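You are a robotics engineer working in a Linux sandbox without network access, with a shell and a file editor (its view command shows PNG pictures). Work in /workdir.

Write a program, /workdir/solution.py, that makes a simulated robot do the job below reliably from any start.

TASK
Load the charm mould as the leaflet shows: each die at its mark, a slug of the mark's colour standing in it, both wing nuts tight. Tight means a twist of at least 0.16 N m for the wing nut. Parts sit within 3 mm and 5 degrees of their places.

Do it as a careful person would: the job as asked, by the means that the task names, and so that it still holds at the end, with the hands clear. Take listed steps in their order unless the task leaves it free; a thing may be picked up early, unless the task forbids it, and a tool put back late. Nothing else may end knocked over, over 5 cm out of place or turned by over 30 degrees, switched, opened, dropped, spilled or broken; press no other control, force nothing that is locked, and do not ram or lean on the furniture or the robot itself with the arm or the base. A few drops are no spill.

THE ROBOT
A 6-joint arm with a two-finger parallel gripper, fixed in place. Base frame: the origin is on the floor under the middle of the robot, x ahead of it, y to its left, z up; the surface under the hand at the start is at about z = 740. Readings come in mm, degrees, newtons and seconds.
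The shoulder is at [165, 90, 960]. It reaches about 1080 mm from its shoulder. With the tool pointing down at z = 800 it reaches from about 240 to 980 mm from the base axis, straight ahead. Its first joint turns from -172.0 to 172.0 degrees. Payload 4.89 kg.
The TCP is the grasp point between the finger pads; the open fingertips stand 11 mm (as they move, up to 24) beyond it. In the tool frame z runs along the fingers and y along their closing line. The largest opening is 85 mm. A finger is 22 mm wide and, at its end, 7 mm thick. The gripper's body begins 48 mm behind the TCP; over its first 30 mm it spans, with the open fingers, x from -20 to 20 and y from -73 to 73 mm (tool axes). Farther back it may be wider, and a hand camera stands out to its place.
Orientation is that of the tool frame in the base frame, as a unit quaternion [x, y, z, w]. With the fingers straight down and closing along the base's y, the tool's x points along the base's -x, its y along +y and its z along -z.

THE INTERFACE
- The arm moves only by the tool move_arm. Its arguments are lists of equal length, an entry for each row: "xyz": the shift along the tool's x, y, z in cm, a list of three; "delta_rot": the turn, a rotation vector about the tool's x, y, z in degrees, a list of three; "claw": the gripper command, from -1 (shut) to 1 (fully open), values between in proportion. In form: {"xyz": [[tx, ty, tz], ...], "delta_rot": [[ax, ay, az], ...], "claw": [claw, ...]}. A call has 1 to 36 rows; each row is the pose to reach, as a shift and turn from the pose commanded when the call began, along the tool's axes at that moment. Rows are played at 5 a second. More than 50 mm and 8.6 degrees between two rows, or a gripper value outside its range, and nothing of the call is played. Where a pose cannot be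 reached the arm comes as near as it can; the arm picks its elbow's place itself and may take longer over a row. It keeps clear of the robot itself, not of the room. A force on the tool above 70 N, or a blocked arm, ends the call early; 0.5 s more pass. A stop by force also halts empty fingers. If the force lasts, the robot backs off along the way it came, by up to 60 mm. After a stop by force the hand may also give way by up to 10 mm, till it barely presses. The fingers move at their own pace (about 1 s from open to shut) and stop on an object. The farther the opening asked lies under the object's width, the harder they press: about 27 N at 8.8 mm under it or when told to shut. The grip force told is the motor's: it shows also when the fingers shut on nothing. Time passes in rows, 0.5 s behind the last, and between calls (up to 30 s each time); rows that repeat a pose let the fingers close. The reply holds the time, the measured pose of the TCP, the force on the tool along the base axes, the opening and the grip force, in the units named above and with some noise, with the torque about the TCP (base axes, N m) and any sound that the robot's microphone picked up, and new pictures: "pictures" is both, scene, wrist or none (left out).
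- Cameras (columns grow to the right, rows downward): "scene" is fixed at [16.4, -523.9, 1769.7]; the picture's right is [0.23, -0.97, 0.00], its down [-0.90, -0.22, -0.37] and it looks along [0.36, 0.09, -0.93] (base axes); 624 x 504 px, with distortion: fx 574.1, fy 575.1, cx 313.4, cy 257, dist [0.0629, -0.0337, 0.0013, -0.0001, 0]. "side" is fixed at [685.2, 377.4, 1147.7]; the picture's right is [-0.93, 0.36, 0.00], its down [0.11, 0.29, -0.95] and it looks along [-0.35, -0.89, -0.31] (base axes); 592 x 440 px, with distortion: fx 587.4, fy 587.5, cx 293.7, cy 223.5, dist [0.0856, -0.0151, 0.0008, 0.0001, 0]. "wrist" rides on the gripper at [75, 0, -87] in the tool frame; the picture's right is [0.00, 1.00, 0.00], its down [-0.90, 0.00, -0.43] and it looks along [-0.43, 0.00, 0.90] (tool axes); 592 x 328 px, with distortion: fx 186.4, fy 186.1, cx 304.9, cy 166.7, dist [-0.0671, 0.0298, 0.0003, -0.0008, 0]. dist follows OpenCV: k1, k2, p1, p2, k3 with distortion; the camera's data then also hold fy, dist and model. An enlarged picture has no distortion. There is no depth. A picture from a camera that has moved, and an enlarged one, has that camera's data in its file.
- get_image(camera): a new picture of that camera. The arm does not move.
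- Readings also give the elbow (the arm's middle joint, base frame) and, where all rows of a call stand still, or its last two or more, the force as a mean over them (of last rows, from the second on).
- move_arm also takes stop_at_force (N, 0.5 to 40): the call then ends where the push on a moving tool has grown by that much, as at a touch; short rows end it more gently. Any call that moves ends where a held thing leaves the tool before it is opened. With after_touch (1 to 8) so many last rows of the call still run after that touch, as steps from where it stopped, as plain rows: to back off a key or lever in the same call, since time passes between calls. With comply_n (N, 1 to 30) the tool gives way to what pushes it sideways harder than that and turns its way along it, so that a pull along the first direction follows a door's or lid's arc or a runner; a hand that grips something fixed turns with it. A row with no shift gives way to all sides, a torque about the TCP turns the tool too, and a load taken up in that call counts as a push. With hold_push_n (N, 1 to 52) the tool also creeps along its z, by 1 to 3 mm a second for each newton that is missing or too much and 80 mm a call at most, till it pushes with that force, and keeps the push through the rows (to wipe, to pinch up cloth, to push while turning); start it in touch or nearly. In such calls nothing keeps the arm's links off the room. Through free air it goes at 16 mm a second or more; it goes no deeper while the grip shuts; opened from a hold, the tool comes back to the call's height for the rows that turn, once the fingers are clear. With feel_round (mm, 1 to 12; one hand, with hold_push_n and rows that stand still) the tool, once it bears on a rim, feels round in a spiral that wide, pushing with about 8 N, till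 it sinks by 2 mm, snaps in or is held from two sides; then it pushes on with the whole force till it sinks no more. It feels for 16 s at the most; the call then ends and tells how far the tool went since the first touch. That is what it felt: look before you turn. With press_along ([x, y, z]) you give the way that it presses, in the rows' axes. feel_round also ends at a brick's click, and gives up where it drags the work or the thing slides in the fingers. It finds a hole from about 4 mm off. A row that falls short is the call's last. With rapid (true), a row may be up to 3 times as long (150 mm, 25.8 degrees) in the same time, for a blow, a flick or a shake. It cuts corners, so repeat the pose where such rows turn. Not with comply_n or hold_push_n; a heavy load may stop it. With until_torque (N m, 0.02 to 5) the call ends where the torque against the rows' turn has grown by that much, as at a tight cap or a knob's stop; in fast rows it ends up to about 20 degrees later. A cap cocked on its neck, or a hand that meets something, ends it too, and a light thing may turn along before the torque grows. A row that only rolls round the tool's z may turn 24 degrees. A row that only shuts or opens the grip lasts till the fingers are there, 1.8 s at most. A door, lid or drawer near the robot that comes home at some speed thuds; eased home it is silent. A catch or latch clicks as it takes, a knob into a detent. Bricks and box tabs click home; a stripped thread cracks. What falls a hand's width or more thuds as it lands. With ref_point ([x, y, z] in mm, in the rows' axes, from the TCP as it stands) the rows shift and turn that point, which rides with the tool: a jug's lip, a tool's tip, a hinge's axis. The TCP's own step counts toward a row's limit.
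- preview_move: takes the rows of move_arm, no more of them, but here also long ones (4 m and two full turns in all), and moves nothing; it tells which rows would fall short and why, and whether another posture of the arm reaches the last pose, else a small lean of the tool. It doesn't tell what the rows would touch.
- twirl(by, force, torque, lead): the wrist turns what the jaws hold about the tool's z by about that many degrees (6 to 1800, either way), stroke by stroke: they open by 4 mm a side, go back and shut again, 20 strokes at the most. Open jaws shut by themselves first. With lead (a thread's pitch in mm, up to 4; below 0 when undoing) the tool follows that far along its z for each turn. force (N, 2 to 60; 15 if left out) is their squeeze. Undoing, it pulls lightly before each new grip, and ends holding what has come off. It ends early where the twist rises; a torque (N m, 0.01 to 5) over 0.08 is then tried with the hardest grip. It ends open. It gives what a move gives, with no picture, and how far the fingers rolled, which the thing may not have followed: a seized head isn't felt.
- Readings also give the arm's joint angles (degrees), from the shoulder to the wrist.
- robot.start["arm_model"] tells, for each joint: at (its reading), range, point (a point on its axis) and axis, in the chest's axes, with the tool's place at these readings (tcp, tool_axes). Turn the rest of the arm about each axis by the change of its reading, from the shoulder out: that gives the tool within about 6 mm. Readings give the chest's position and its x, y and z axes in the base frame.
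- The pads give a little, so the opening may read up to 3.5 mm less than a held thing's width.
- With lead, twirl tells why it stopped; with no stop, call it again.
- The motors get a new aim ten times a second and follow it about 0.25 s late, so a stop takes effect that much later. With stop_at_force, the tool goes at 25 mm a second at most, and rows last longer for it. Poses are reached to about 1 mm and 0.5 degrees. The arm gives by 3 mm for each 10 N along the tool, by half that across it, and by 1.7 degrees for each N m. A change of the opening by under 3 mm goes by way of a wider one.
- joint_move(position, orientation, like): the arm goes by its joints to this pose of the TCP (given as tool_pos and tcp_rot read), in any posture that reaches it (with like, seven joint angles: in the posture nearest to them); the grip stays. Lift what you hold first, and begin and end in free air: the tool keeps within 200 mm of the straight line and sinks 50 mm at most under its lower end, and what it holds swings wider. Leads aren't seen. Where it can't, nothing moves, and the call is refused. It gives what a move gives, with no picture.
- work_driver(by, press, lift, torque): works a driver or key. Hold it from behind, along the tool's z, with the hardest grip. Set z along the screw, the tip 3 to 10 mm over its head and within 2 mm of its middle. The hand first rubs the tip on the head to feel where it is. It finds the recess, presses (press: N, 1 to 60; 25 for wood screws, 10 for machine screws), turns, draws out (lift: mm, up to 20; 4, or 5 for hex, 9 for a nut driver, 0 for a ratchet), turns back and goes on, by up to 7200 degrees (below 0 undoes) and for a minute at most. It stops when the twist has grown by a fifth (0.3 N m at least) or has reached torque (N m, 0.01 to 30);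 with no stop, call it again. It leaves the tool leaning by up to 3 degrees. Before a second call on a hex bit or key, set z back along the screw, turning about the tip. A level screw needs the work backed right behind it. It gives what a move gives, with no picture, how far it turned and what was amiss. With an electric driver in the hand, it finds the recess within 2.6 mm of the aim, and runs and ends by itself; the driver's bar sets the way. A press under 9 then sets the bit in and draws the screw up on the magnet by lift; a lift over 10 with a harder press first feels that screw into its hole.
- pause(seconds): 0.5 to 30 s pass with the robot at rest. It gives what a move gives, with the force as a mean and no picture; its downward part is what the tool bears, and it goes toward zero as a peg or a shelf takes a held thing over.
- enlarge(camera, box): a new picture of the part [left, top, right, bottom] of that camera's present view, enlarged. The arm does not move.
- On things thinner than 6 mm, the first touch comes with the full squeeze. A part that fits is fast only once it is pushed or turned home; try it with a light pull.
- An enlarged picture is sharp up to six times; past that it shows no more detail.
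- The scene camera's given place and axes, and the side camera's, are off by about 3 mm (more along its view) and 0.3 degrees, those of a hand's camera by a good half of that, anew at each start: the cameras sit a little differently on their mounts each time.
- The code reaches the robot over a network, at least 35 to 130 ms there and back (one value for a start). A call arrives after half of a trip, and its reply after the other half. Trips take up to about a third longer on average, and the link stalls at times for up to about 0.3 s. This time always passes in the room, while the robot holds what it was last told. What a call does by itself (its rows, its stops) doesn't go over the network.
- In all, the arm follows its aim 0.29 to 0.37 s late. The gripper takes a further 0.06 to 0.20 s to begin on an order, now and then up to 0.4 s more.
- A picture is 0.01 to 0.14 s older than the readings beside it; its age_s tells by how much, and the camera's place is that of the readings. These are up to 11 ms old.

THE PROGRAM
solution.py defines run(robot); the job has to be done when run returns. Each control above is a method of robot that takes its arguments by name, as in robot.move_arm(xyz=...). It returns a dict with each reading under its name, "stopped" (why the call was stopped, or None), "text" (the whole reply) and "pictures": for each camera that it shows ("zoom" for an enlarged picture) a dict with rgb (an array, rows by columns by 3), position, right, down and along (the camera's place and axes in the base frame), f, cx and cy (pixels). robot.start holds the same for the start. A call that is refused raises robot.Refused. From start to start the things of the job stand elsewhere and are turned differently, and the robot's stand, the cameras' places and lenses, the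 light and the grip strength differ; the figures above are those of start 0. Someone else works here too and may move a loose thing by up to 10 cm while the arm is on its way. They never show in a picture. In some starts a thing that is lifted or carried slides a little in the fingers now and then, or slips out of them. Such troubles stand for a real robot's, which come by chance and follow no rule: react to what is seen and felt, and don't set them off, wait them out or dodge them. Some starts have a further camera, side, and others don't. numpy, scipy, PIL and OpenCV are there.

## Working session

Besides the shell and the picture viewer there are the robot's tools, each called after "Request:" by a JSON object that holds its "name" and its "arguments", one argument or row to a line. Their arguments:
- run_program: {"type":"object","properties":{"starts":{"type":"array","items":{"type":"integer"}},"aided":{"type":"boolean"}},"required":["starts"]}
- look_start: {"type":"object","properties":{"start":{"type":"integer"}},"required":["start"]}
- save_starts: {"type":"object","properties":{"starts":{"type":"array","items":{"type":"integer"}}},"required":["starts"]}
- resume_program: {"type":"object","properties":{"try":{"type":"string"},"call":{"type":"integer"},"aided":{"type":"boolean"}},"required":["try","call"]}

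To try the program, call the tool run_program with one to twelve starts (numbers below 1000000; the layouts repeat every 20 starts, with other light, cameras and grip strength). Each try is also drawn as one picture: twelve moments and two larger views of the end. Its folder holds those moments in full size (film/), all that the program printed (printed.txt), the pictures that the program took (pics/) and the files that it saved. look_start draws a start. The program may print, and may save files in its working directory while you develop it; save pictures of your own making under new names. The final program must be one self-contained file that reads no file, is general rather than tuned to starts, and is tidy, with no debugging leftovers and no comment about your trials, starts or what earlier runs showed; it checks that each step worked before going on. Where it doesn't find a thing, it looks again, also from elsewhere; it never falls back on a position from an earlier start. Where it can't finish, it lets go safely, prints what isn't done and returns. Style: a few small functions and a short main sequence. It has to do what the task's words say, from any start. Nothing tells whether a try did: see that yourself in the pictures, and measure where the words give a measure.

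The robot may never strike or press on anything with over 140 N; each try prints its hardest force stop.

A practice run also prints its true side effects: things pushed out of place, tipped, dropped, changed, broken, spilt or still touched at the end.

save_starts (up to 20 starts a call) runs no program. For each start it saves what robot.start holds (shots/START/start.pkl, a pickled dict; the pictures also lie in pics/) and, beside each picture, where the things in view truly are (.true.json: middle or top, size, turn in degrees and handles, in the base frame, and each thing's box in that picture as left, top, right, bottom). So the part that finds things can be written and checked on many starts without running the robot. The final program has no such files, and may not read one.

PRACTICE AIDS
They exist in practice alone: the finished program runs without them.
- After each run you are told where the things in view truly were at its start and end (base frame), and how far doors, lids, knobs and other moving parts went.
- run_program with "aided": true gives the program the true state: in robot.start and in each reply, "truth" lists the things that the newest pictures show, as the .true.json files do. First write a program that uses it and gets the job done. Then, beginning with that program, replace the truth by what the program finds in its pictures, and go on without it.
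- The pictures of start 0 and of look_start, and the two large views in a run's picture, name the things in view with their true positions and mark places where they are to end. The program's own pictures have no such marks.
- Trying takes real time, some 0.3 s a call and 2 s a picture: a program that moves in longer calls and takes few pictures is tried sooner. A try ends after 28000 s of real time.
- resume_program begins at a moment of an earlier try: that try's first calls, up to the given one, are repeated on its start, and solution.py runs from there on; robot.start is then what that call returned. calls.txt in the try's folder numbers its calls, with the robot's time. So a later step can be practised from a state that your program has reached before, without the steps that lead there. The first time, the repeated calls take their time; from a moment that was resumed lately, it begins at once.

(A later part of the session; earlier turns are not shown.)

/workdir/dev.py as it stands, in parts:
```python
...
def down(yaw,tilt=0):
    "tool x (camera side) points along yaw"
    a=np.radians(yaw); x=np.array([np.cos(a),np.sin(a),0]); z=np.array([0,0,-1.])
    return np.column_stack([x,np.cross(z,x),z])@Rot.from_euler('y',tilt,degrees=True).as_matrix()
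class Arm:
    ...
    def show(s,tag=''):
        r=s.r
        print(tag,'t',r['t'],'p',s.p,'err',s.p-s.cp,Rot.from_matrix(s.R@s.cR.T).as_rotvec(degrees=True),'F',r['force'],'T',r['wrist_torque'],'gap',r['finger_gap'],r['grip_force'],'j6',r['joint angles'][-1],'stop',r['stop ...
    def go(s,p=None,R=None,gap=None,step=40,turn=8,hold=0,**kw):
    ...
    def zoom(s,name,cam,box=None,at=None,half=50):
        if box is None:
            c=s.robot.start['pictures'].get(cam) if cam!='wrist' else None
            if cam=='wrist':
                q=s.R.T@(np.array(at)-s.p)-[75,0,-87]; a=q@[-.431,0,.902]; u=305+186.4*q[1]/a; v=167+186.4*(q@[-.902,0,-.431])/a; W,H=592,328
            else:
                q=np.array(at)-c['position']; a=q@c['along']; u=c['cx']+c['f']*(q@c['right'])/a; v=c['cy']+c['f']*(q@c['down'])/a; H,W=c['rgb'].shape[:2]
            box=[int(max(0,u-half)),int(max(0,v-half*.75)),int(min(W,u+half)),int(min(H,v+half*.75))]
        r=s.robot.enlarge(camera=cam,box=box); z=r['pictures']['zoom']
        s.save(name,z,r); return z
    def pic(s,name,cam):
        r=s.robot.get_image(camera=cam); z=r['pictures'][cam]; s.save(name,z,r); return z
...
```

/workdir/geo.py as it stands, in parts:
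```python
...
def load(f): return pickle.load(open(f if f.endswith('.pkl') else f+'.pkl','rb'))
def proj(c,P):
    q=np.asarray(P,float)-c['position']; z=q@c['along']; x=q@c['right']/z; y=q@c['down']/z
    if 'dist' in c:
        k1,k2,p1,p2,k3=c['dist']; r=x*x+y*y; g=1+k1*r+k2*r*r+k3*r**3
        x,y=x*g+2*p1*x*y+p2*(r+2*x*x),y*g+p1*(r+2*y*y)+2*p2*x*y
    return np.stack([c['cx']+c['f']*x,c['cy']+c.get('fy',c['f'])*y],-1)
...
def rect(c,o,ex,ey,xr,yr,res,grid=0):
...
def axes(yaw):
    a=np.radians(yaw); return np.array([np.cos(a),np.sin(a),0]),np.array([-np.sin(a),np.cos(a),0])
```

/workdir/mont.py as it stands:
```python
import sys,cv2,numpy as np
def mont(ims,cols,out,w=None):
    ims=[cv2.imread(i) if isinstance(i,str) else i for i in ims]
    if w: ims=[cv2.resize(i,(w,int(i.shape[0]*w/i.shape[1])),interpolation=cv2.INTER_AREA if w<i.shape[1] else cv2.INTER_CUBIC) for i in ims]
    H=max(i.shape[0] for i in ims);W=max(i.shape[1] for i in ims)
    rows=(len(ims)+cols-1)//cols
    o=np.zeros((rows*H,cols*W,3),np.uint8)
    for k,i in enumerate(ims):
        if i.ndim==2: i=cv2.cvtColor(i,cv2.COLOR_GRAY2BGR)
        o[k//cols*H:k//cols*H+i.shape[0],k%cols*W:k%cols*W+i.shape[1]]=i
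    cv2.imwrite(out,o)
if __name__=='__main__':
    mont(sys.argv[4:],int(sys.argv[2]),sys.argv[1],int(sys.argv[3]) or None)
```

View /workdir/v/a.png

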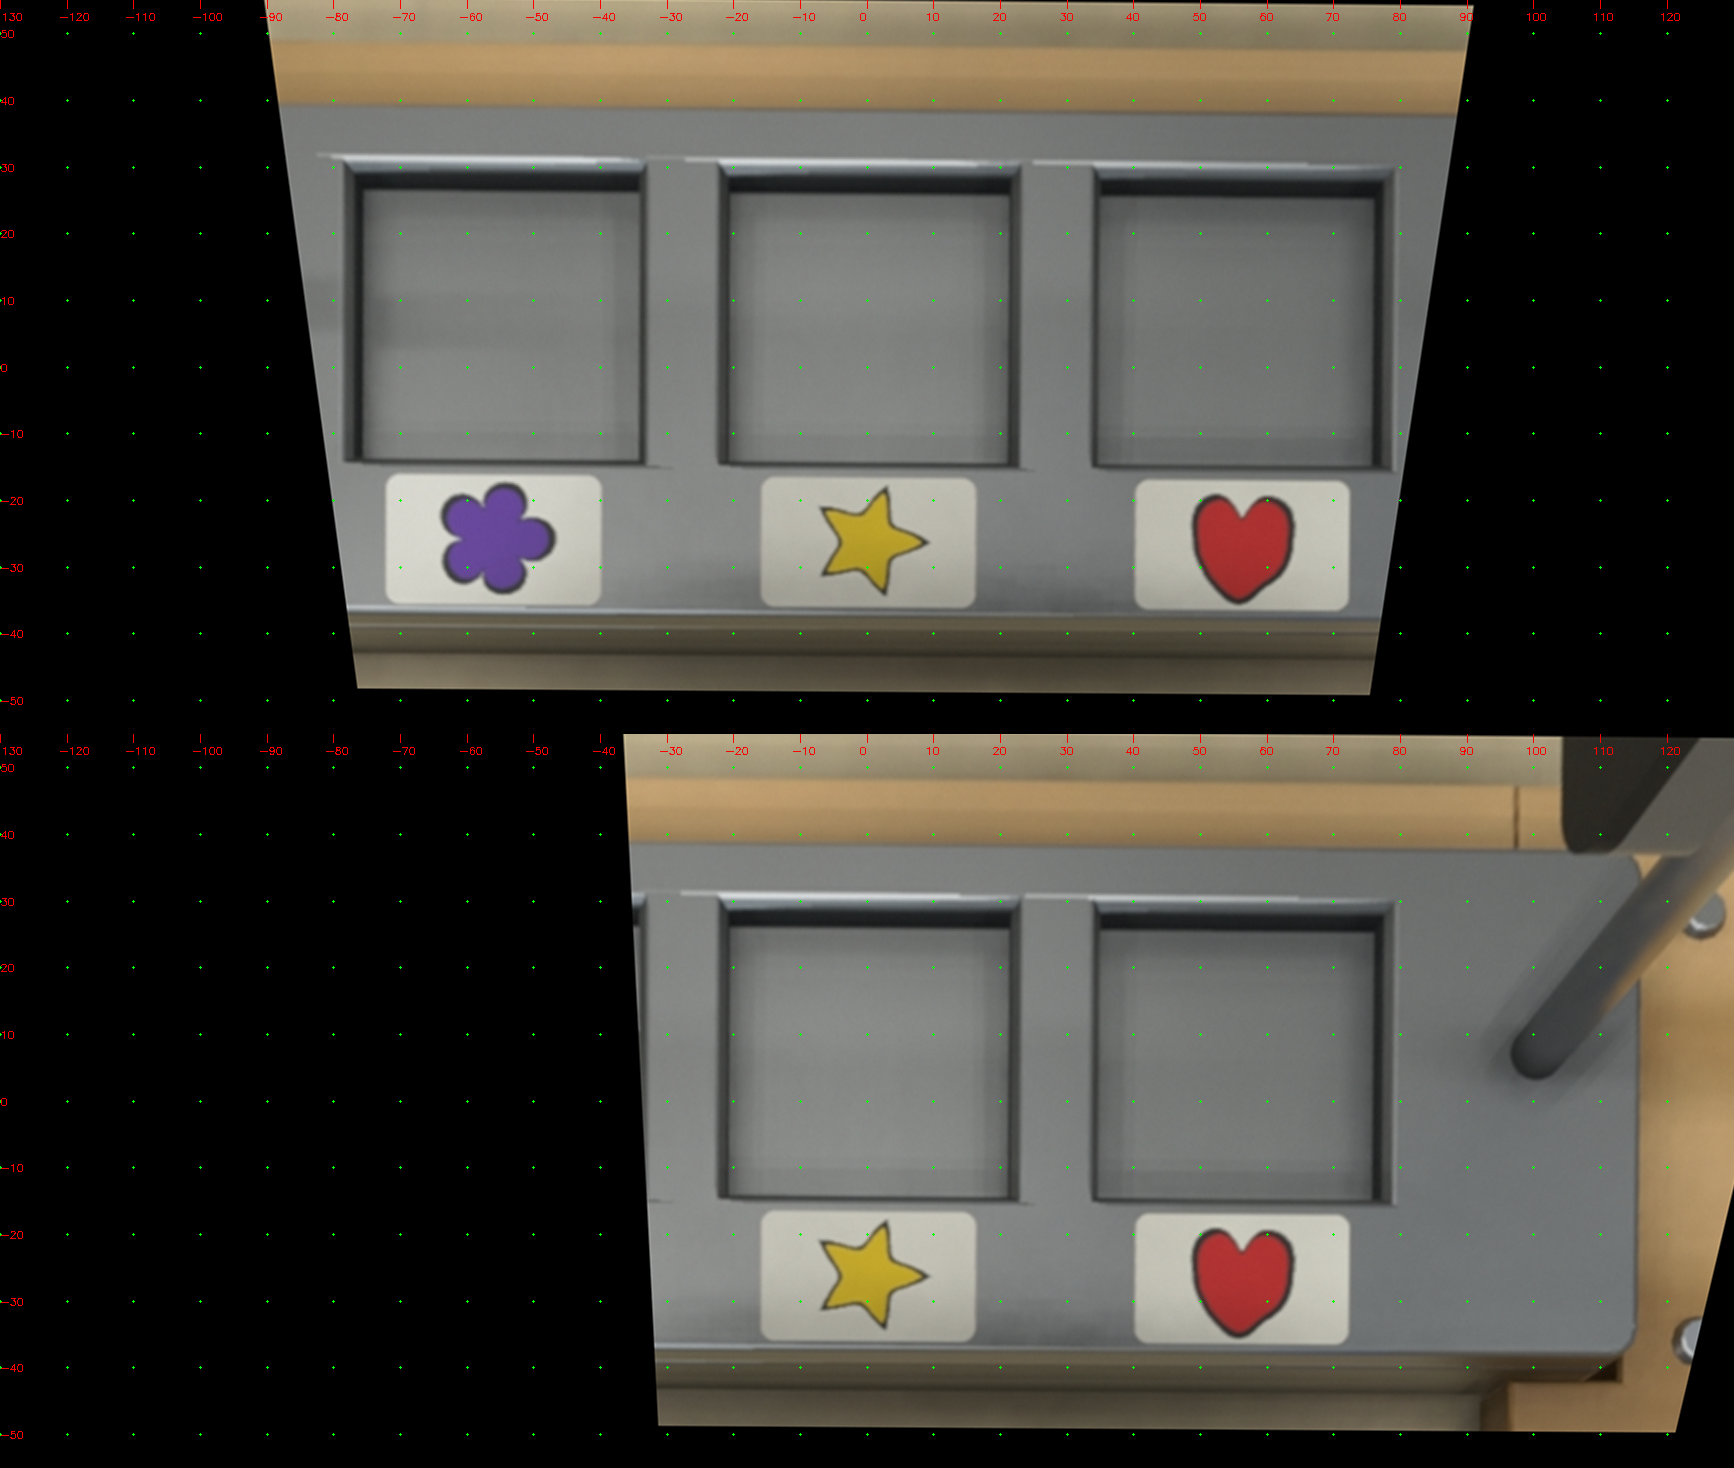

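```bash
cd /workdir; grep -E '^(a|b) ' runs/004_start4/printed.txt; cat > solution.py <<'EOF'
import sys; sys.path.insert(0,'/workdir')
from dev import *
def run(robot):
    a=Arm(robot)
    T=robot.start['truth']; T=T['things'] if isinstance(T,dict) else T
    M=np.array([603,-105,760.])
    # leaflet
    a.go([700,-105,1010],down(180,-30),hold=2); a.show('L')
    a.pic('L0','wrist')
    a.zoom('L1','wrist',at=[933,-96,900],half=45)
    a.zoom('L2','wrist',at=[950,-230,915],half=45)
    # calibration views
    k=0
    for yaw,tilt,h in [(180,0,150),(180,25,150),(180,-15,190),(135,0,130),(90,0,130),(90,20,190),(45,0,150),(0,20,190),(90,0,150),(180,0,150),(225,0,130),(270,0,130),(270,20,160),(180,0,110)]:
        R=down(yaw,tilt); G=M+[-20,0,0]
        p=G-R[:,2]*h+R[:,0]*10
        a.go(p,R,hold=2); a.show(f'c{k}')
        a.zoom(f'c{k}','wrist',at=G,half=int(186*95/(h+87)*(1 if yaw%180==0 else 1.4))); k+=1
    for i,t in enumerate(T):
        if t['name'].split()[-1] in('die','slug','spring','nut','bar'):
            c=np.array(t['centre'])
            for j,(yaw,h,o) in enumerate([(180,70,-60),(180,70,10)]):
                R=down(yaw)
                a.go(a.cp*[1,1,0]+[0,0,900]) if j==0 else None
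                a.go(c*[1,1,0]+R[:,0]*o+[0,0,900],R) if j==0 else None
                hh=900 if t['name']=='press bar' or c[0]<600 and abs(c[1]+105)<200 or c[0]>700 else 750+h
                if c[0]>700: o=max(o,-20)
                a.go(c*[1,1,0]+R[:,0]*o+[0,0,hh],R,hold=2); a.show(t['name'])
                z=a.zoom(f"p{i}_{j}",'wrist',at=c,half=(100 if 'bar' in t['name'] else 45))
EOF
```

```text
a t 2.3 p [ 560.3 -103.9  902. ] err [0.3 1.1 2. ] [-0.11  0.11  0.  ] F [-0.1, -0.1, 0.6] T [0.02, -0.01, -0.02] gap 85.1 0.0 j6 -26.9 stop None
b t 3.6 p [ 560.2 -104.4  902.3] err [0.2 0.6 2.3] [0. 0. 0.] F [-0.5, -0.2, 0.7] T [-0.02, 0.02, -0.06] gap 85.1 0.1 j6 -27.0 stop None
```

Request:
{"name": "run_program", "arguments": {
  "starts": [4],
  "aided": true
}}

```text
start 4: the program ran to its end; ended at 113 s after 98 calls; force stops 0; side effects: none; picture: runs/005_start4/film.png
truly, at the start (base frame, mm): flower die middle [613.0, 188.0, 751.0], turned -33.0 degrees; plastic slug middle [590.0, -344.0, 751.0], turned -101.0 degrees; star die middle [538.0, 86.0, 751.0], turned -15.0 degrees; plastic slug middle [545.0, -373.0, 751.0], turned -67.0 degrees; heart die middle [655.0, 118.0, 751.0], turned 84.0 degrees; plastic slug middle [580.0, -286.0, 751.0], turned -12.0 degrees; press bar middle [750.0, -147.0, 749.0], turned -116.0 degrees; die spring middle [524.0, -243.0, 752.0], turned 117.0 degrees; die spring middle [523.0, -182.0, 752.0], turned 21.0 degrees; wing nut middle [743.0, -316.0, 750.0], turned -129.0 degrees; wing nut middle [718.0, -411.0, 750.0], turned 39.0 degrees; mould base middle [603.0, -105.0, 792.0], turned -90.0 degrees
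truly, at the end (base frame, mm): flower die middle [613.0, 188.0, 751.0], turned -33.0 degrees; plastic slug middle [590.0, -344.0, 751.0], turned -101.0 degrees; star die middle [538.0, 86.0, 751.0], turned -15.0 degrees; plastic slug middle [545.0, -373.0, 751.0], turned -67.0 degrees; heart die middle [655.0, 118.0, 751.0], turned 84.0 degrees; plastic slug middle [580.0, -286.0, 751.0], turned -12.0 degrees; press bar middle [750.0, -147.0, 749.0], turned -116.0 degrees; die spring middle [524.0, -243.0, 752.0], turned 117.0 degrees; die spring middle [523.0, -182.0, 752.0], turned 21.0 degrees; wing nut middle [743.0, -316.0, 750.0], turned -129.0 degrees; wing nut middle [718.0, -411.0, 750.0], turned 39.0 degrees; mould base middle [603.0, -105.0, 792.0], turned -90.0 degrees; leaflet middle [933.0, -96.0, 873.0], turned -91.0 degrees
one
plastic slug t 68.7 p [ 604.2 -371.9  819.8] err [-0.8  1.1 -0.2] [-0.   -0.23  0.11] F [-0.2, -0.1, -0.4] T [-0.03, 0.0, 0.01] gap 85.1 0.0 j6 -46.2 stop None
plastic slug t 70.3 p [ 535.3 -375.5  819.9] err [ 0.3 -2.5 -0.1] [-0.   -0.23  0.11] F [0.0, -0.8, 1.7] T [-0.03, -0.02, -0.01] gap 85.1 0.2 j6 -51.3 stop None
heart die t 76.6 p [714.6 117.2 819.4] err [-0.4 -0.8 -0.6] [-0.   -0.23  0.11] F [-0.3, -0.1, -0.2] T [-0.02, 0.0, 0.0] gap 85.1 0.1 j6 -1.6 stop None
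heart die t 78.2 p [645.5 119.9 819.8] err [ 0.5  1.9 -0.2] [-0.   -0.23  0.11] F [0.0, 0.5, 0.2] T [0.04, -0.02, -0.03] gap 85.1 0.1 j6 -1.5 stop None
plastic slug t 83.6 p [ 641.2 -286.4  897.7] err [ 1.2 -0.4 -2.3] [-0.   -0.23  0.11] F [-0.6, 0.8, 0.5] T [0.01, 0.01, 0.02] gap 85.1 0.1 j6 -38.3 stop None
plastic slug t 85.2 p [ 571.8 -287.6  897.7] err [ 1.8 -1.6 -2.3] [-0.   -0.23  0.11] F [-0.5, 0.1, -0.1] T [-0.01, 0.01, 0.0] gap 85.1 0.1 j6 -42.7 stop None
press bar t 89.7 p [ 771.5 -148.7  898.6] err [ 1.5 -1.7 -1.4] [-0.   -0.23  0.11] F [-0.6, -0.7, -1.1] T [0.02, 0.01, 0.0] gap 85.1 0.1 j6 -22.6 stop None
press bar t 91.2 p [ 740.7 -147.3  899.8] err [ 0.7 -0.3 -0.2] [-0.   -0.23  0.11] F [0.4, 0.6, -0.5] T [0.03, 0.0, 0.0] gap 85.1 0.1 j6 -23.5 stop None
die spring t 95.2 p [ 582.4 -244.8  898.8] err [-1.6 -1.8 -1.2] [-0.   -0.23  0.11] F [-0.5, 0.3, -0.1] T [-0.02, 0.0, 0.02] gap 85.1 0.1 j6 -38.7 stop None
die spring t 96.8 p [ 511.7 -243.9  899. ] err [-2.3 -0.9 -1. ] [-0.   -0.23  0.11] F [-0.2, 0.1, -0.2] T [-0.03, 0.01, -0.01] gap 85.1 0.2 j6 -43.7 stop None
die spring t 100.3 p [ 581.2 -181.   900.2] err [-1.8  1.   0.2] [-0.   -0.23  0.11] F [-0.1, -0.1, 0.4] T [0.0, -0.03, -0.03] gap 85.1 0.0 j6 -33.4 stop None
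die spring t 102.0 p [ 513.1 -181.1  901.3] err [0.1 0.9 1.3] [-0.   -0.23  0.11] F [0.5, 0.3, -0.7] T [0.02, -0.03, 0.0] gap 85.1 0.1 j6 -37.9 stop None
wing nut t 106.5 p [ 763.2 -315.7  902.3] err [0.2 0.3 2.3] [-0.   -0.23  0.11] F [-0.2, 0.6, -0.4] T [-0.04, -0.01, -0.01] gap 85.1 0.1 j6 -34.3 stop None
wing nut t 107.9 p [ 733.3 -315.8  901.6] err [0.3 0.2 1.6] [-0.   -0.23  0.11] F [-0.3, 0.1, 0.3] T [0.02, 0.0, -0.01] gap 85.1 0.1 j6 -35.7 stop None
wing nut t 111.5 p [ 738.5 -410.2  900.2] err [0.5 0.8 0.2] [-0.   -0.23  0.11] F [0.3, -0.9, 0.1] T [-0.01, 0.0, 0.01] gap 85.1 0.1 j6 -41.0 stop None
wing nut t 112.8 p [ 708.7 -410.6  899. ] err [ 0.7  0.4 -1. ] [-0.   -0.23  0.11] F [-0.8, -0.2, -0.4] T [0.02, 0.04, 0.0] gap 85.1 0.0 j6 -42.5 stop None
```

```bash
cd /workdir; R=runs/005_start4; grep -E '^(c[0-9]|L)' $R/printed.txt | cut -c1-100; python3 mont.py v/a.png 4 470 $R/p*_?.png; python3 mont.py v/b.png 2 900 $R/L{1,2}.png; ls $R/p*png | wc -l
```

```text
L t 2.7 p [ 700.  -103.8 1012. ] err [0.  1.2 2. ] [-0.08  0.09 -0.14] F [0.4, -0.3, -0.4] T [-0.01,
c0 t 5.0 p [ 573.  -105.3  909. ] err [ 0.  -0.3 -1. ] [-0.23 -0.11 -0.11] F [0.4, -0.7, -0.2] T [0.
c1 t 7.0 p [ 636.8 -105.9  900.4] err [-0.53 -0.9   0.23] [-0.05 -0.04 -0.22] F [-0.6, 0.0, 0.0] T [
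c2 t 9.3 p [ 523.6 -105.1  939.7] err [-0.57 -0.1  -1.24] [ 0.11 -0.06  0.01] F [-1.0, -0.1, 0.7] T 
c3 t 11.7 p [575.6 -97.7 890.5] err [-0.33  0.23  0.5 ] [-0.19 -0.17  0.23] F [0.1, 0.5, -0.3] T [0.
c4 t 14.1 p [583.4 -94.9 890.3] err [0.4 0.1 0.3] [-0.16  0.16  0.08] F [0.3, -0.2, -0.4] T [0.01, -
c5 t 15.9 p [ 584.2 -160.   943. ] err [1.2  0.59 1.04] [ 0.03 -0.04  0.24] F [0.0, -0.4, 1.0] T [0.
c6 t 18.4 p [589.9 -98.4 911. ] err [-0.17 -0.47  1.  ] [-0.11 -0.04 -0.08] F [0.4, 0.3, -0.4] T [0.
c7 t 21.0 p [ 526.8 -105.1  941.5] err [-0.61 -0.1  -0.46] [0.32 0.08 0.17] F [-0.7, -0.2, -0.2] T [
c8 t 24.6 p [581.9 -95.2 910.5] err [-1.1 -0.2  0.5] [ 0.16 -0.    0.16] F [0.0, 0.1, -0.3] T [-0.01
c9 t 28.2 p [ 573.2 -105.5  910.2] err [ 0.2 -0.5  0.2] [ 0.23  0.23 -0.23] F [0.1, 0.2, 0.2] T [0.0
c10 t 30.5 p [ 576.8 -112.8  890.6] err [ 0.87 -0.73  0.6 ] [0.21 0.09 0.03] F [0.4, -0.4, -0.8] T [
c11 t 32.9 p [ 582.6 -115.7  890.1] err [-0.4 -0.7  0.1] [ 0.08 -0.24 -0.08] F [0.1, 0.7, 0.1] T [-0
c12 t 34.7 p [583.4 -60.8 913.6] err [ 0.4  -1.13 -0.17] [ 0.13 -0.01 -0.08] F [0.1, 0.6, 0.0] T [-0
c13 t 38.3 p [ 572.3 -105.7  870.5] err [-0.7 -0.7  0.5] [-0.   -0.23  0.11] F [0.4, -0.3, -0.6] T [
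22
```

View /workdir/v/a.png

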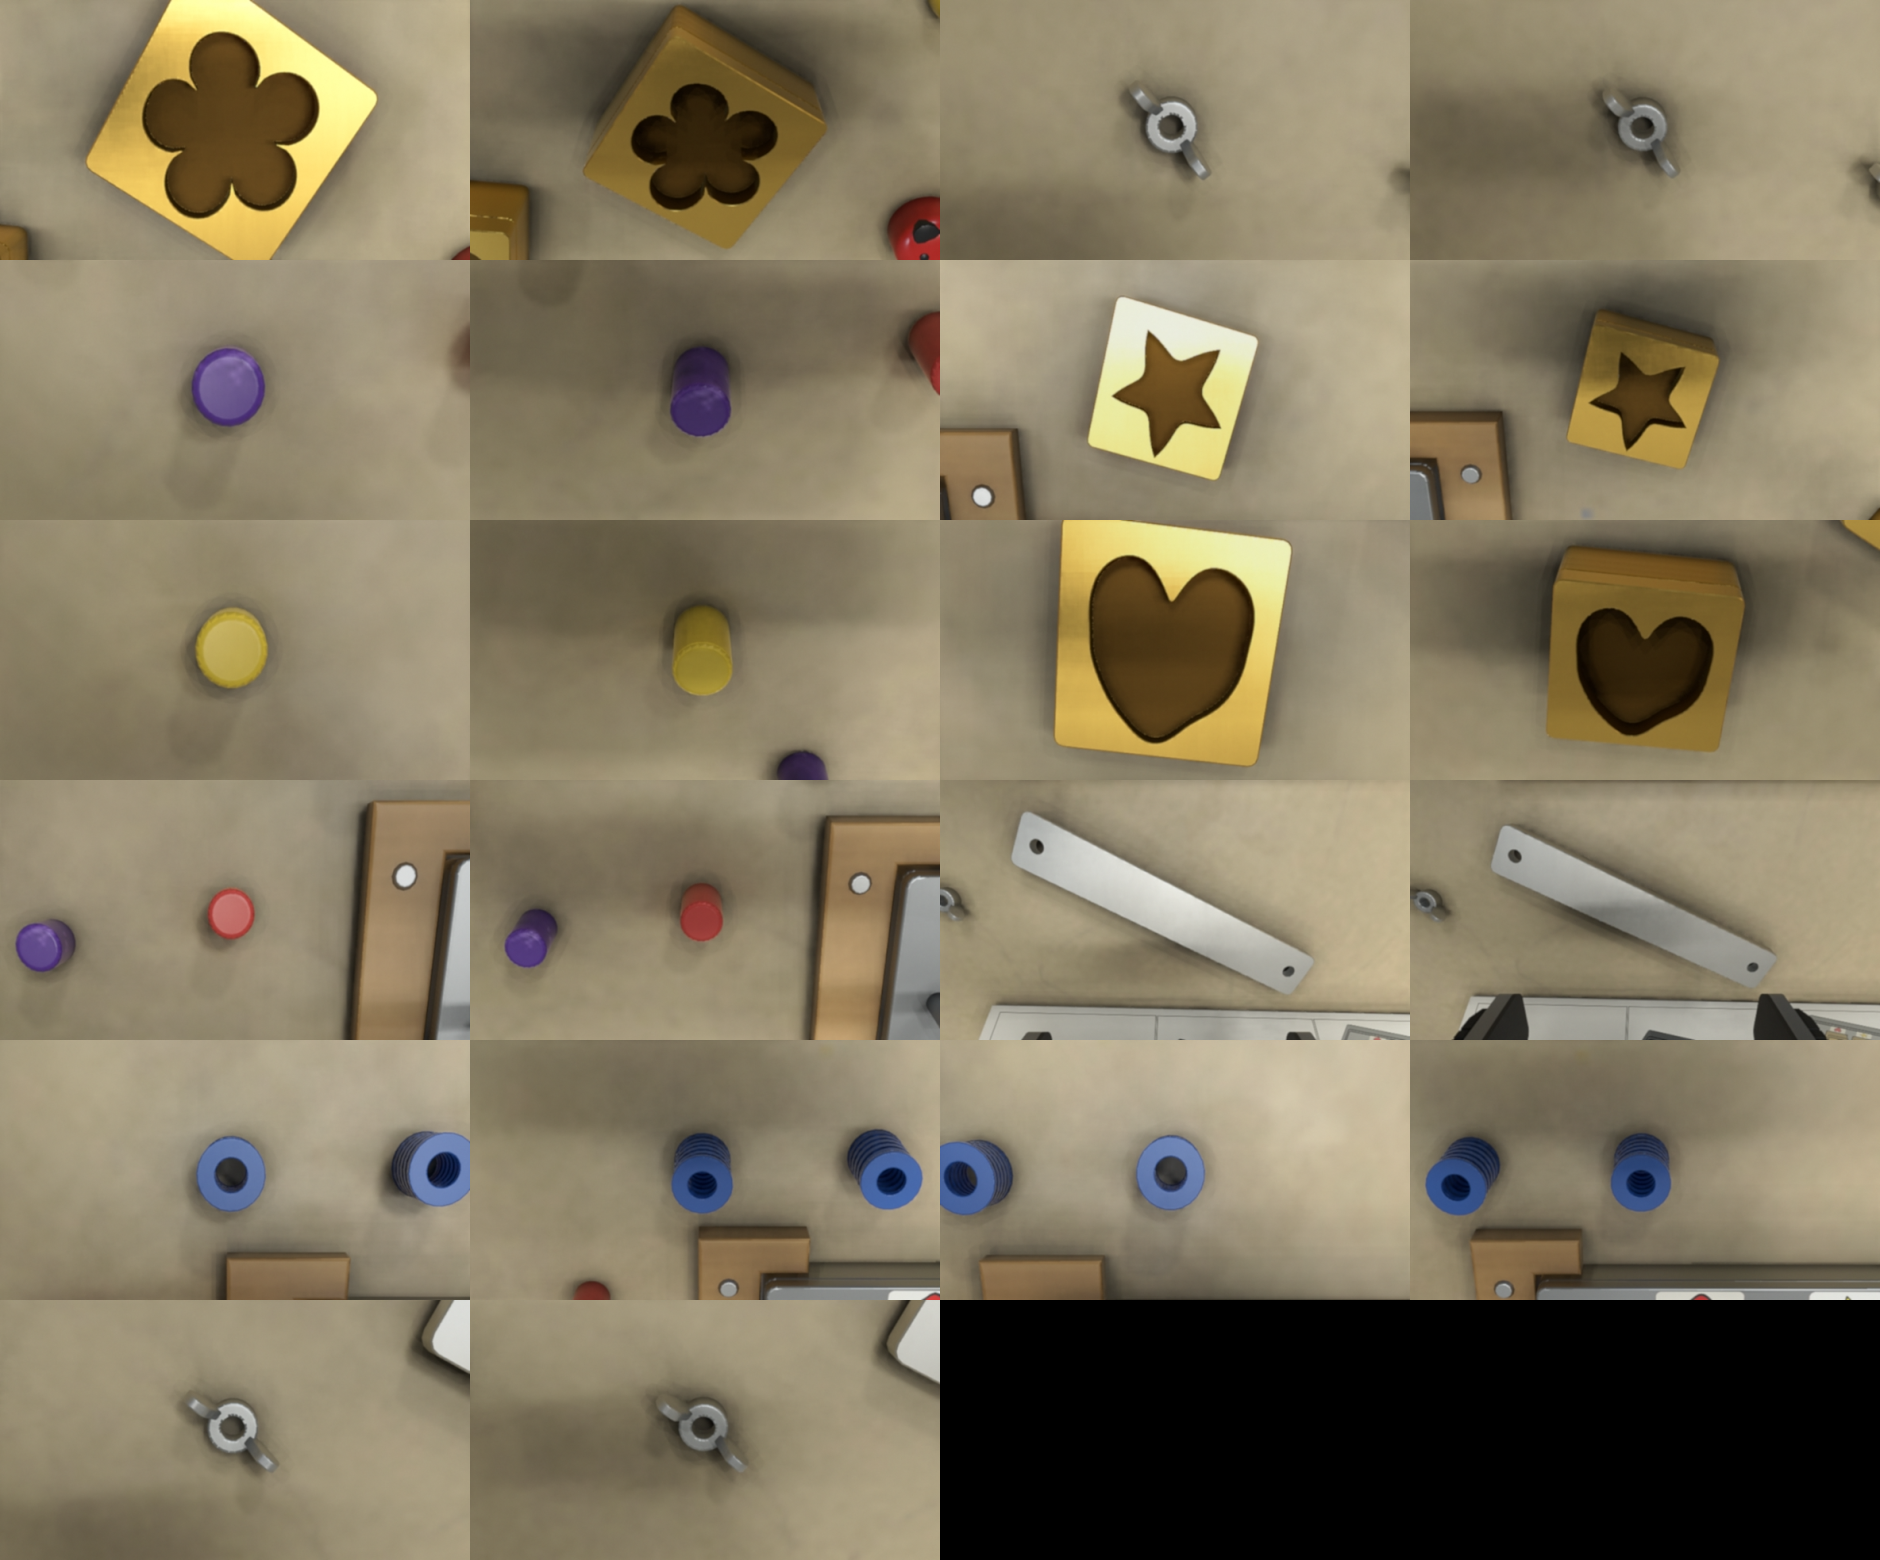

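View /workdir/v/b.png

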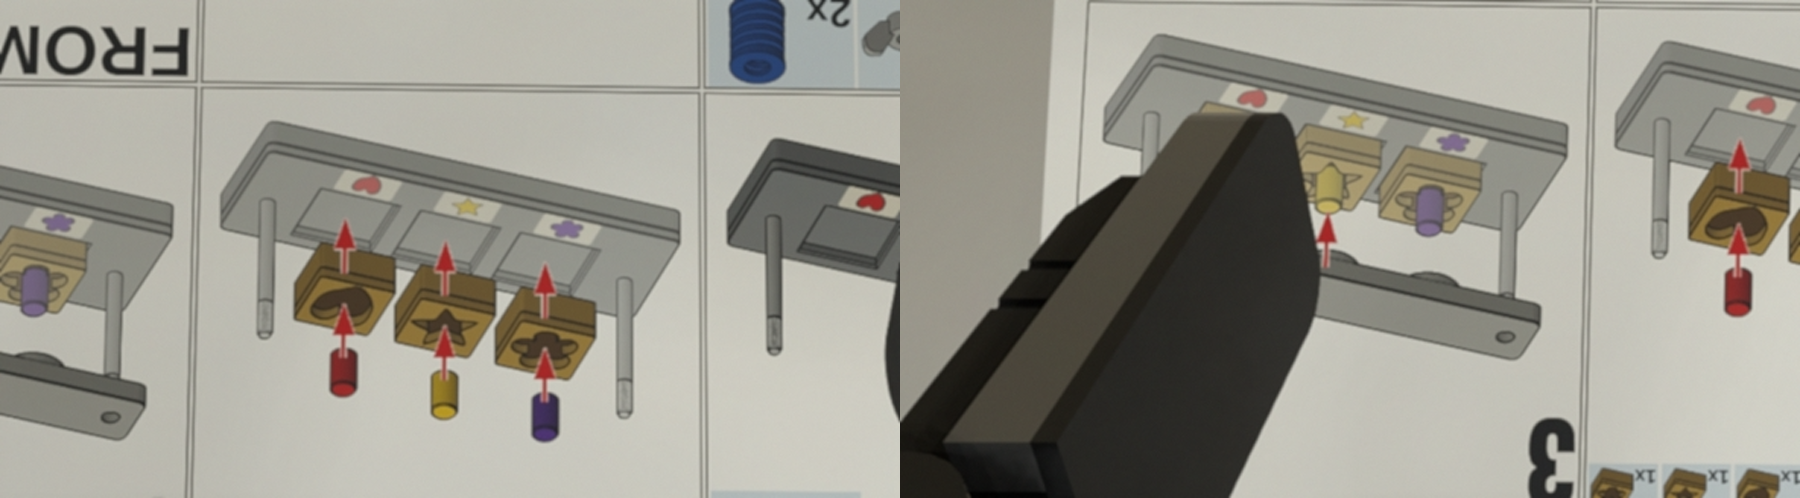

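```bash
cd /workdir; cat > t2.py <<'EOF'
from geo import *
R='runs/005_start4/'
a=cv2.imread('runs/003_start0/z_g.png')[120:320,90:370]; b=cv2.imread(R+'L1.png')[130:280,170:420][::-1,::-1]
ims=[cv2.resize(a,None,fx=3,fy=3,interpolation=cv2.INTER_CUBIC),cv2.resize(b,None,fx=3.4,fy=3.4,interpolation=cv2.INTER_CUBIC)]
mont(ims,2,'v/b.png')
ims=[]
for n,c,yaw,z,h in [('p0_0',[613,188],-33,762,25),('p2_0',[538,86],-15,762,25),('p4_0',[655,118],84,762,25),('p9_0',[743,-316],-129,750,25),('p7_0',[524,-243],117,765,25),('p1_0',[590,-344],0,762,25)]:
    ex,ey=axes(yaw); ims.append(rect(load(R+n),c+[z],ex,ey,(-h,h),(-h,h),.1,5))
mont(ims,3,'v/a.png')
EOF
python3 t2.py
```

```text
(no output)
```

View /workdir/v/a.png

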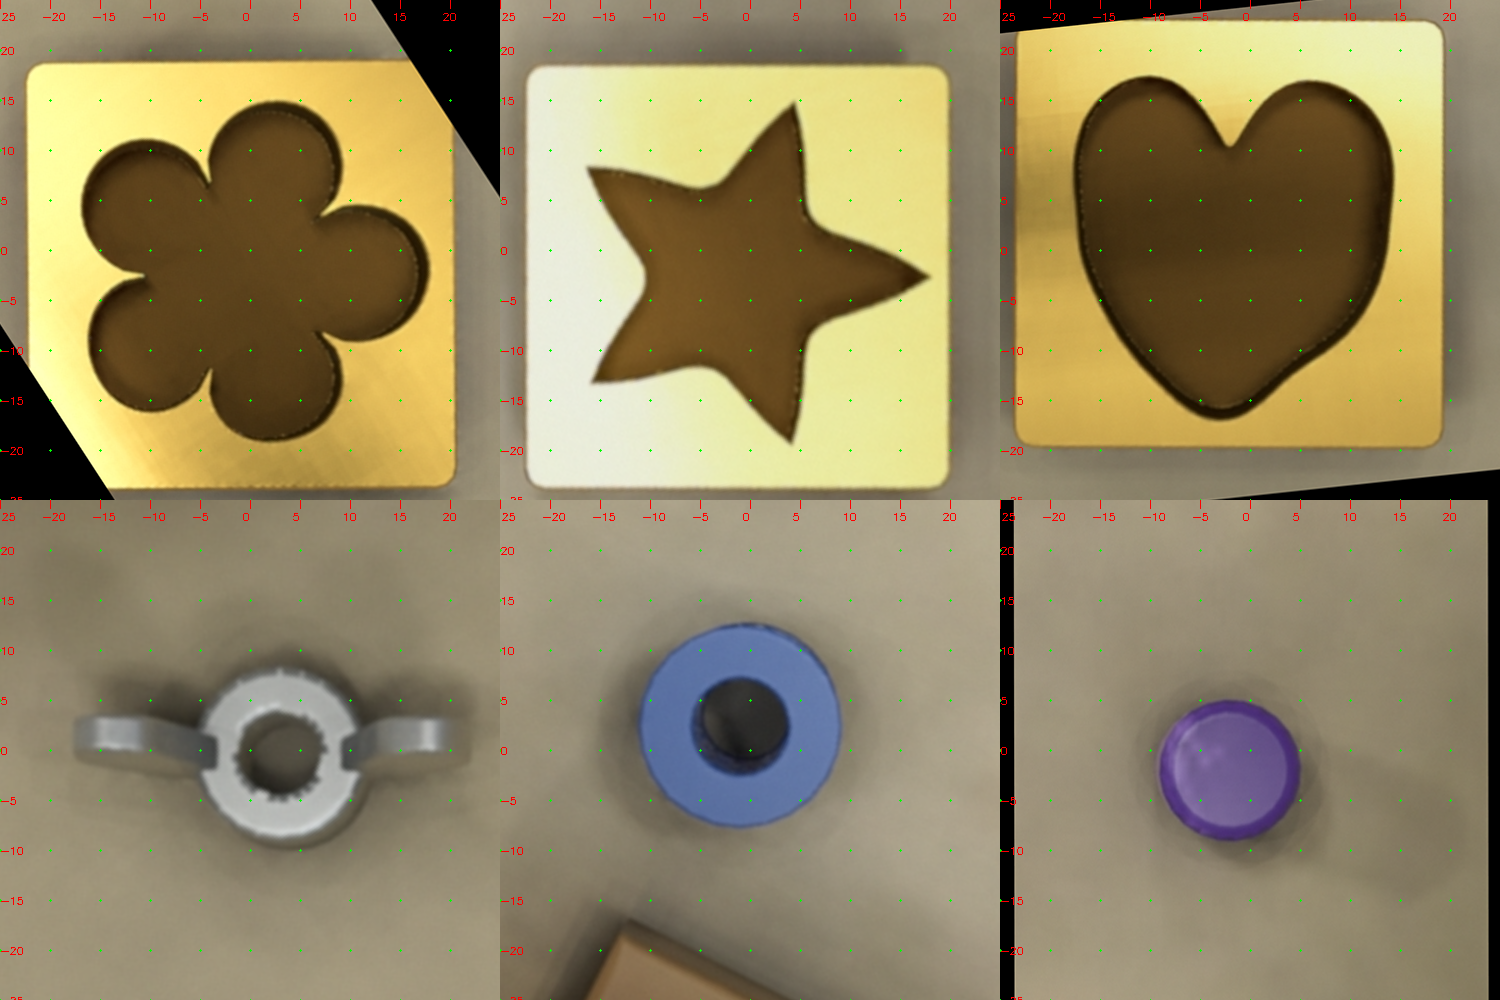

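View /workdir/v/b.png

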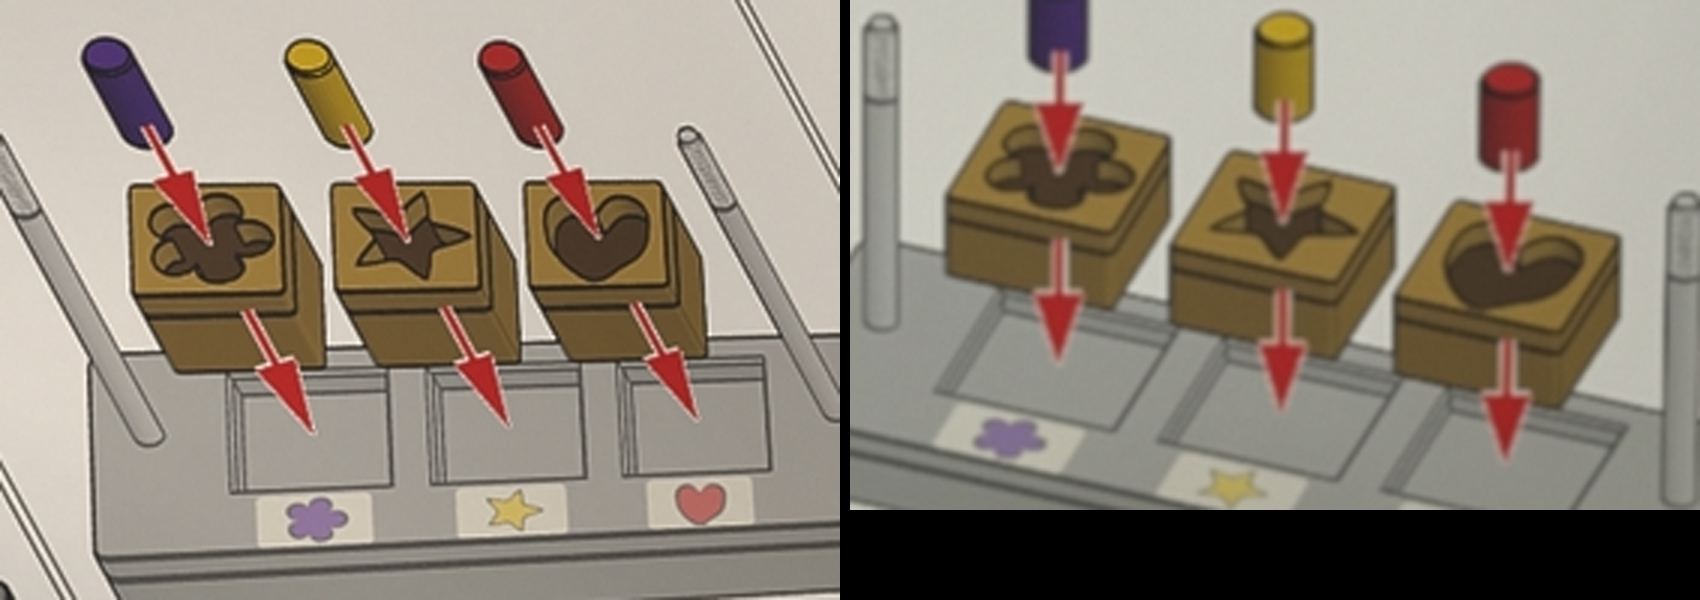

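```bash
cd /workdir; cat > t3.py <<'EOF'
from geo import *
from scipy.optimize import least_squares
from scipy.spatial.transform import Rotation as Rot
R='runs/005_start4/'
ex,ey=axes(-90)
def mark(c,p):
    for it in range(3):
        im=rect(c,p,ex,ey,(-14,14),(-14,14),.1).astype(float)
        g=im.min(2); w=np.percentile(g[60:220],80)
        m=(g<.55*w).astype(np.uint8)
        m=cv2.morphologyEx(m,cv2.MORPH_OPEN,np.ones((3,3)))
        N,L,S,C=cv2.connectedComponentsWithStats(m)
        if L[140,140]==0: return None
        i=L[140,140]; ar=S[i,4]*.01
        p=p+ex*(C[i][0]*.1-14)+ey*(14-C[i][1]*.1)
    return proj(c,p),ar
obs=[]
for k in range(14):
    c=load(R+f'c{k}'); o=[]
    for j,x in enumerate([-56,0,56]):
        m=mark(c,np.array([603,-105,763.])+ex*x-ey*26.5)
        o.append(None if m is None else round(m[1]))
        if m and abs(m[1]-[200,112,190][j])<30: obs.append((k,c,j,m[0]))
    print(k,o,c['f'],c['tR'].T@(c['position']-c['tp']))
def adj(c,x):
    c=dict(c); A=np.column_stack([c['right'],c['down'],c['along']])
    c['position']=c['position']+A@x[:3]; A=A@Rot.from_rotvec(x[3:6],degrees=True).as_matrix()
    c['right'],c['down'],c['along']=A.T; c['f']=c['f']*(1+x[6]*FF)
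    return c
for FF in (0,1):
  def res(x):
    r=[]
    for k,c,j,uv in obs: r+=list((proj(adj(c,x),x[7+3*j:10+3*j])-uv)/c['f']*230)
    return np.r_[r,x[:3]/1.5*.05,x[3:6]/.2*.05,x[6]*.01]
  s=least_squares(res,np.r_[np.zeros(7),576,-49,763,576,-105,763,576,-161,763])
  print(s.x,s.x[6]); print(s.fun, s.fun.std())
  print(np.sqrt(np.diag(np.linalg.inv(s.jac.T@s.jac)))*s.fun.std())
EOF
python3 t3.py
```

```text
0 [180, 114, 183] 540.4 [ 74.73  -0.6  -87.05]
1 [175, 107, 183] 540.4 [ 74.27  -0.01 -87.53]
2 [178, 111, 181] 632.8 [ 74.51  -0.35 -87.16]
3 [175, 107, 173] 345.8 [ 74.35   0.34 -87.13]
4 [176, 108, 175] 346.0 [ 74.55   0.36 -87.21]
5 [168, 95, 175] 444.5 [ 75.     0.35 -87.19]
6 [173, 105, 174] 380.3 [ 74.96   0.55 -87.16]
7 [178, 111, 182] 639.4 [ 75.52   0.43 -86.87]
8 [177, 107, 173] 380.3 [ 74.85   0.91 -87.39]
9 [181, 114, 183] 540.8 [ 74.95  -0.05 -86.8 ]
10 [169, 104, 177] 345.8 [ 74.89  -0.28 -87.32]
11 [166, 105, 178] 346.0 [ 75.38  -0.28 -87.01]
12 [171, 106, 177] 396.1 [ 75.29  -0.48 -87.41]
13 [181, 115, 184] 449.2 [ 74.55  -0.25 -87.2 ]
[   2.36    1.18    3.06    0.09   -0.23    0.23   -0.    576.66  -48.94  759.95  576.43 -105.23  759.98  575.97 -161.56  760.05] -2.700078307941199e-19
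[ 0.1   0.11  0.07  0.09  0.08  0.07 -0.11 -0.12 -0.05 -0.13  0.02 -0.16  0.11 -0.14  0.1  -0.12  0.07 -0.11 -0.08  0.11 -0.06  0.1   0.05  0.09  0.1  -0.08  0.14 -0.02  0.17 -0.07 -0.02  0.04  0.04
  0.16 -0.03 -0.08  0.01 -0.09 -0.02  0.   -0.17 -0.01 -0.21 -0.07 -0.12  0.04 -0.03  0.11  0.    0.13  0.04  0.12 -0.01  0.02 -0.01  0.02 -0.01  0.01  0.   -0.11 -0.04 -0.12 -0.    0.04 -0.01  0.07
  0.08  0.    0.06  0.05  0.03  0.09 -0.11  0.01 -0.07 -0.02 -0.08 -0.02  0.08  0.04  0.1   0.02 -0.06  0.06 -0.  ] 0.08324363890300816
[0.37 0.21 0.69 0.06 0.11 0.23 8.32 0.25 0.16 0.12 0.03 0.04 0.11 0.24 0.16 0.11]
[   2.32    0.82    3.57   -0.02   -0.22    0.2    -0.01  576.61  -48.76  759.94  576.4  -105.24  759.95  575.95 -161.75  760.1 ] -0.005873605099434933
[ 0.09  0.11  0.08  0.09  0.07  0.09 -0.12 -0.11 -0.05 -0.12  0.02 -0.17  0.1  -0.13  0.1  -0.12  0.08 -0.08 -0.06  0.1  -0.06  0.1   0.06  0.08  0.09 -0.1   0.14 -0.02  0.16 -0.1  -0.02  0.05  0.05
  0.14 -0.05 -0.07  0.02 -0.08 -0.04  0.   -0.15  0.   -0.21 -0.05 -0.13  0.06 -0.03  0.09  0.    0.13  0.03  0.09 -0.01  0.03 -0.01  0.02 -0.02  0.03  0.01 -0.11 -0.07 -0.12  0.01  0.03  0.02  0.05
  0.08 -0.03  0.07  0.06  0.05  0.07 -0.1   0.01 -0.07 -0.02 -0.1  -0.    0.08  0.03  0.12 -0.   -0.06  0.05 -0.  ] 0.08217861576786223
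[0.37 0.31 0.76 0.09 0.11 0.22 0.   0.25 0.2  0.12 0.04 0.04 0.11 0.24 0.21 0.11]
```

```bash
cd /workdir; cat > t4.py <<'EOF'
from geo import *
import glob
from scipy.spatial.transform import Rotation as Rot
R='runs/005_start4/'
N=np.column_stack([[0,1,0],[-.9023,0,-.4311],[-.4311,0,.9023]])
for n in [f'c{k}' for k in range(14)]+['p0_0','p0_1','p1_0','p1_1','p2_0']:
    c=load(R+n); A=np.column_stack([c['right'],c['down'],c['along']])
    T=A@N.T
    print(n,Rot.from_matrix(c['tR'].T@T).as_rotvec(degrees=True), c['tR'].T@(c['position']-c['tp']), T.T@(c['position']-c['tp']), c['position'], np.round(c['along'],4).tolist())
EOF
python3 t4.py; cat runs/005_start4/pics/00[4-6]*json
```

```text
c0 [-0.01  0.07 -0.01] [ 74.73  -0.6  -87.05] [ 74.84  -0.57 -86.96] [ 498.1 -105.4  995.9] [0.4318, -0.0043, -0.902]
c1 [ 0.12  0.05 -0.04] [ 74.27  -0.01 -87.53] [ 74.35  -0.15 -87.48] [ 606.4 -105.7 1011.1] [0.0093, -0.0025, -1.0]
c2 [ 0.06  0.07 -0.04] [ 74.51  -0.35 -87.16] [ 74.62  -0.38 -87.06] [ 429.  -105.6 1004.5] [0.6498, 0.0011, -0.7601]
c3 [0.08 0.13 0.05] [ 74.35   0.34 -87.13] [ 74.54   0.15 -86.97] [522.8 -44.8 977.3] [0.3061, -0.3065, -0.9013]
c4 [ 0.01 -0.03 -0.01] [ 74.55   0.36 -87.21] [ 74.51   0.36 -87.25] [583.9 -20.1 977.3] [-0.002, -0.4341, -0.9009]
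c5 [ 0.04 -0.06  0.05] [ 75.     0.35 -87.19] [ 74.9    0.24 -87.26] [ 584.3 -119.4 1050.6] [0.0002, -0.097, -0.9952]
c6 [-0.03 -0.03 -0.01] [ 74.96   0.55 -87.16] [ 74.91   0.62 -87.2 ] [643.3 -45.7 998.1] [-0.3045, -0.3069, -0.9017]
c7 [-0.08  0.03 -0.05] [ 75.52   0.43 -86.87] [ 75.56   0.62 -86.84] [ 568.2 -106.  1048.9] [-0.0974, 0.0036, -0.9953]
c8 [0.06 0.07 0.06] [ 74.85   0.91 -87.39] [ 74.95   0.74 -87.3 ] [582.6 -20.6 998.1] [-0.0002, -0.4275, -0.904]
c9 [ 0.07 -0.01 -0.03] [ 74.95  -0.05 -86.8 ] [ 74.94  -0.12 -86.81] [ 498.6 -105.6  997.3] [0.4276, 0.0011, -0.904]
c10 [0.06 0.07 0.04] [ 74.89  -0.28 -87.32] [ 75.    -0.42 -87.22] [ 524.2 -166.3  977.8] [0.3033, 0.3067, -0.9022]
c11 [-0.01  0.04  0.01] [ 75.38  -0.28 -87.01] [ 75.44  -0.27 -86.96] [ 582.4 -191.2  977. ] [0.0042, 0.4318, -0.902]
c12 [-0.1   0.1   0.03] [ 75.29  -0.48 -87.41] [ 75.45  -0.37 -87.28] [ 583.8 -101.9 1021.4] [-0.0009, 0.097, -0.9953]
c13 [0.03 0.15 0.05] [ 74.55  -0.25 -87.2 ] [ 74.78  -0.36 -87.01] [ 497.4 -106.1  957.4] [0.4324, -0.0, -0.9017]
p0_0 [0.05 0.16 0.02] [ 74.75  -0.15 -87.3 ] [ 75.    -0.26 -87.09] [596.5 186.2 906.6] [0.4322, -0.0001, -0.9018]
p0_1 [0.02 0.11 0.02] [ 74.75  -0.35 -87.5 ] [ 74.92  -0.41 -87.36] [528.  186.9 907.4] [0.433, 0.0004, -0.9014]
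p1_0 [0.02 0.15 0.03] [ 74.35  -0.25 -87.1 ] [ 74.58  -0.32 -86.9 ] [ 576.5 -344.   904.2] [0.4323, 0.0003, -0.9017]
p1_1 [0.03 0.1  0.03] [ 74.65  -0.05 -87.3 ] [ 74.81  -0.14 -87.17] [ 506.3 -344.2  907.6] [0.4331, 0.0002, -0.9014]
p2_0 [0.03 0.17 0.03] [ 74.35  -0.35 -87.3 ] [ 74.61  -0.43 -87.07] [522.6  85.1 987.3] [0.432, 0.0001, -0.9018]
{"position": [591.6, -103.7, 1049.9], "right": [0.0037, 1.0, -0.0018], "down": [0.5683, -0.0006, 0.8229], "along": [0.8229, -0.004, -0.5683], "f": 884.4, "cx": 601.1, "cy": -58.7, "age_s": 0.021}
```

```bash
cd /workdir; cat > solution.py <<'EOF'
import sys; sys.path.insert(0,'/workdir')
from dev import *
N=np.column_stack([[0,1,0],[-.9023,0,-.4311],[-.4311,0,.9023]])
def camtool(c):
    T=np.column_stack([c['right'],c['down'],c['along']])@N.T
    return c['position']-T@[75,0,-87]
def run(robot):
    a=Arm(robot)
    rng=np.random.default_rng(0)
    def rep(tag):
        print(tag,'t',a.r['t'],'err',a.p-a.cp,Rot.from_matrix(a.R@a.cR.T).as_rotvec(degrees=True),'cam',camtool(a.r['pictures']['wrist'])-a.cp if 'wrist' in a.r.get('pictures',{}) else '')
    a.go([560,-105,950],down(180),pictures='wrist'); rep('long')
    for i in range(3): a.go(pictures='wrist'); rep(' stay')
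    print(robot.get_image(camera='wrist')['text'])
    for d in [60,60,20,20,20,5,5,5,2,2,1,1,.5,.5,.2,.2]:
        v=rng.normal(size=3); v*=d/np.linalg.norm(v)
        a.go(a.cp+v,pictures='wrist'); rep(f'd{d} {v}')
        if d>=20: a.go(pictures='wrist'); rep(' stay')
    for d in [30,5,1,.3,.3]:
        a.go(R=a.cR@Rot.from_euler('z',d,degrees=True).as_matrix(),pictures='wrist',hold=1); rep(f'r{d}')
    for i in range(3):
        a.go(a.cp+[0,0,-15],step=3,pictures='wrist'); rep('slow')
    for i in range(2):
        a.go(a.cp+[0,0,15],stop_at_force=5,pictures='wrist'); rep('guard')
    for i in range(2):
        a.go(a.cp+[0,0,-30],stop_at_force=5,pictures='wrist'); rep('guard')
EOF
```

```text
(no output)
```

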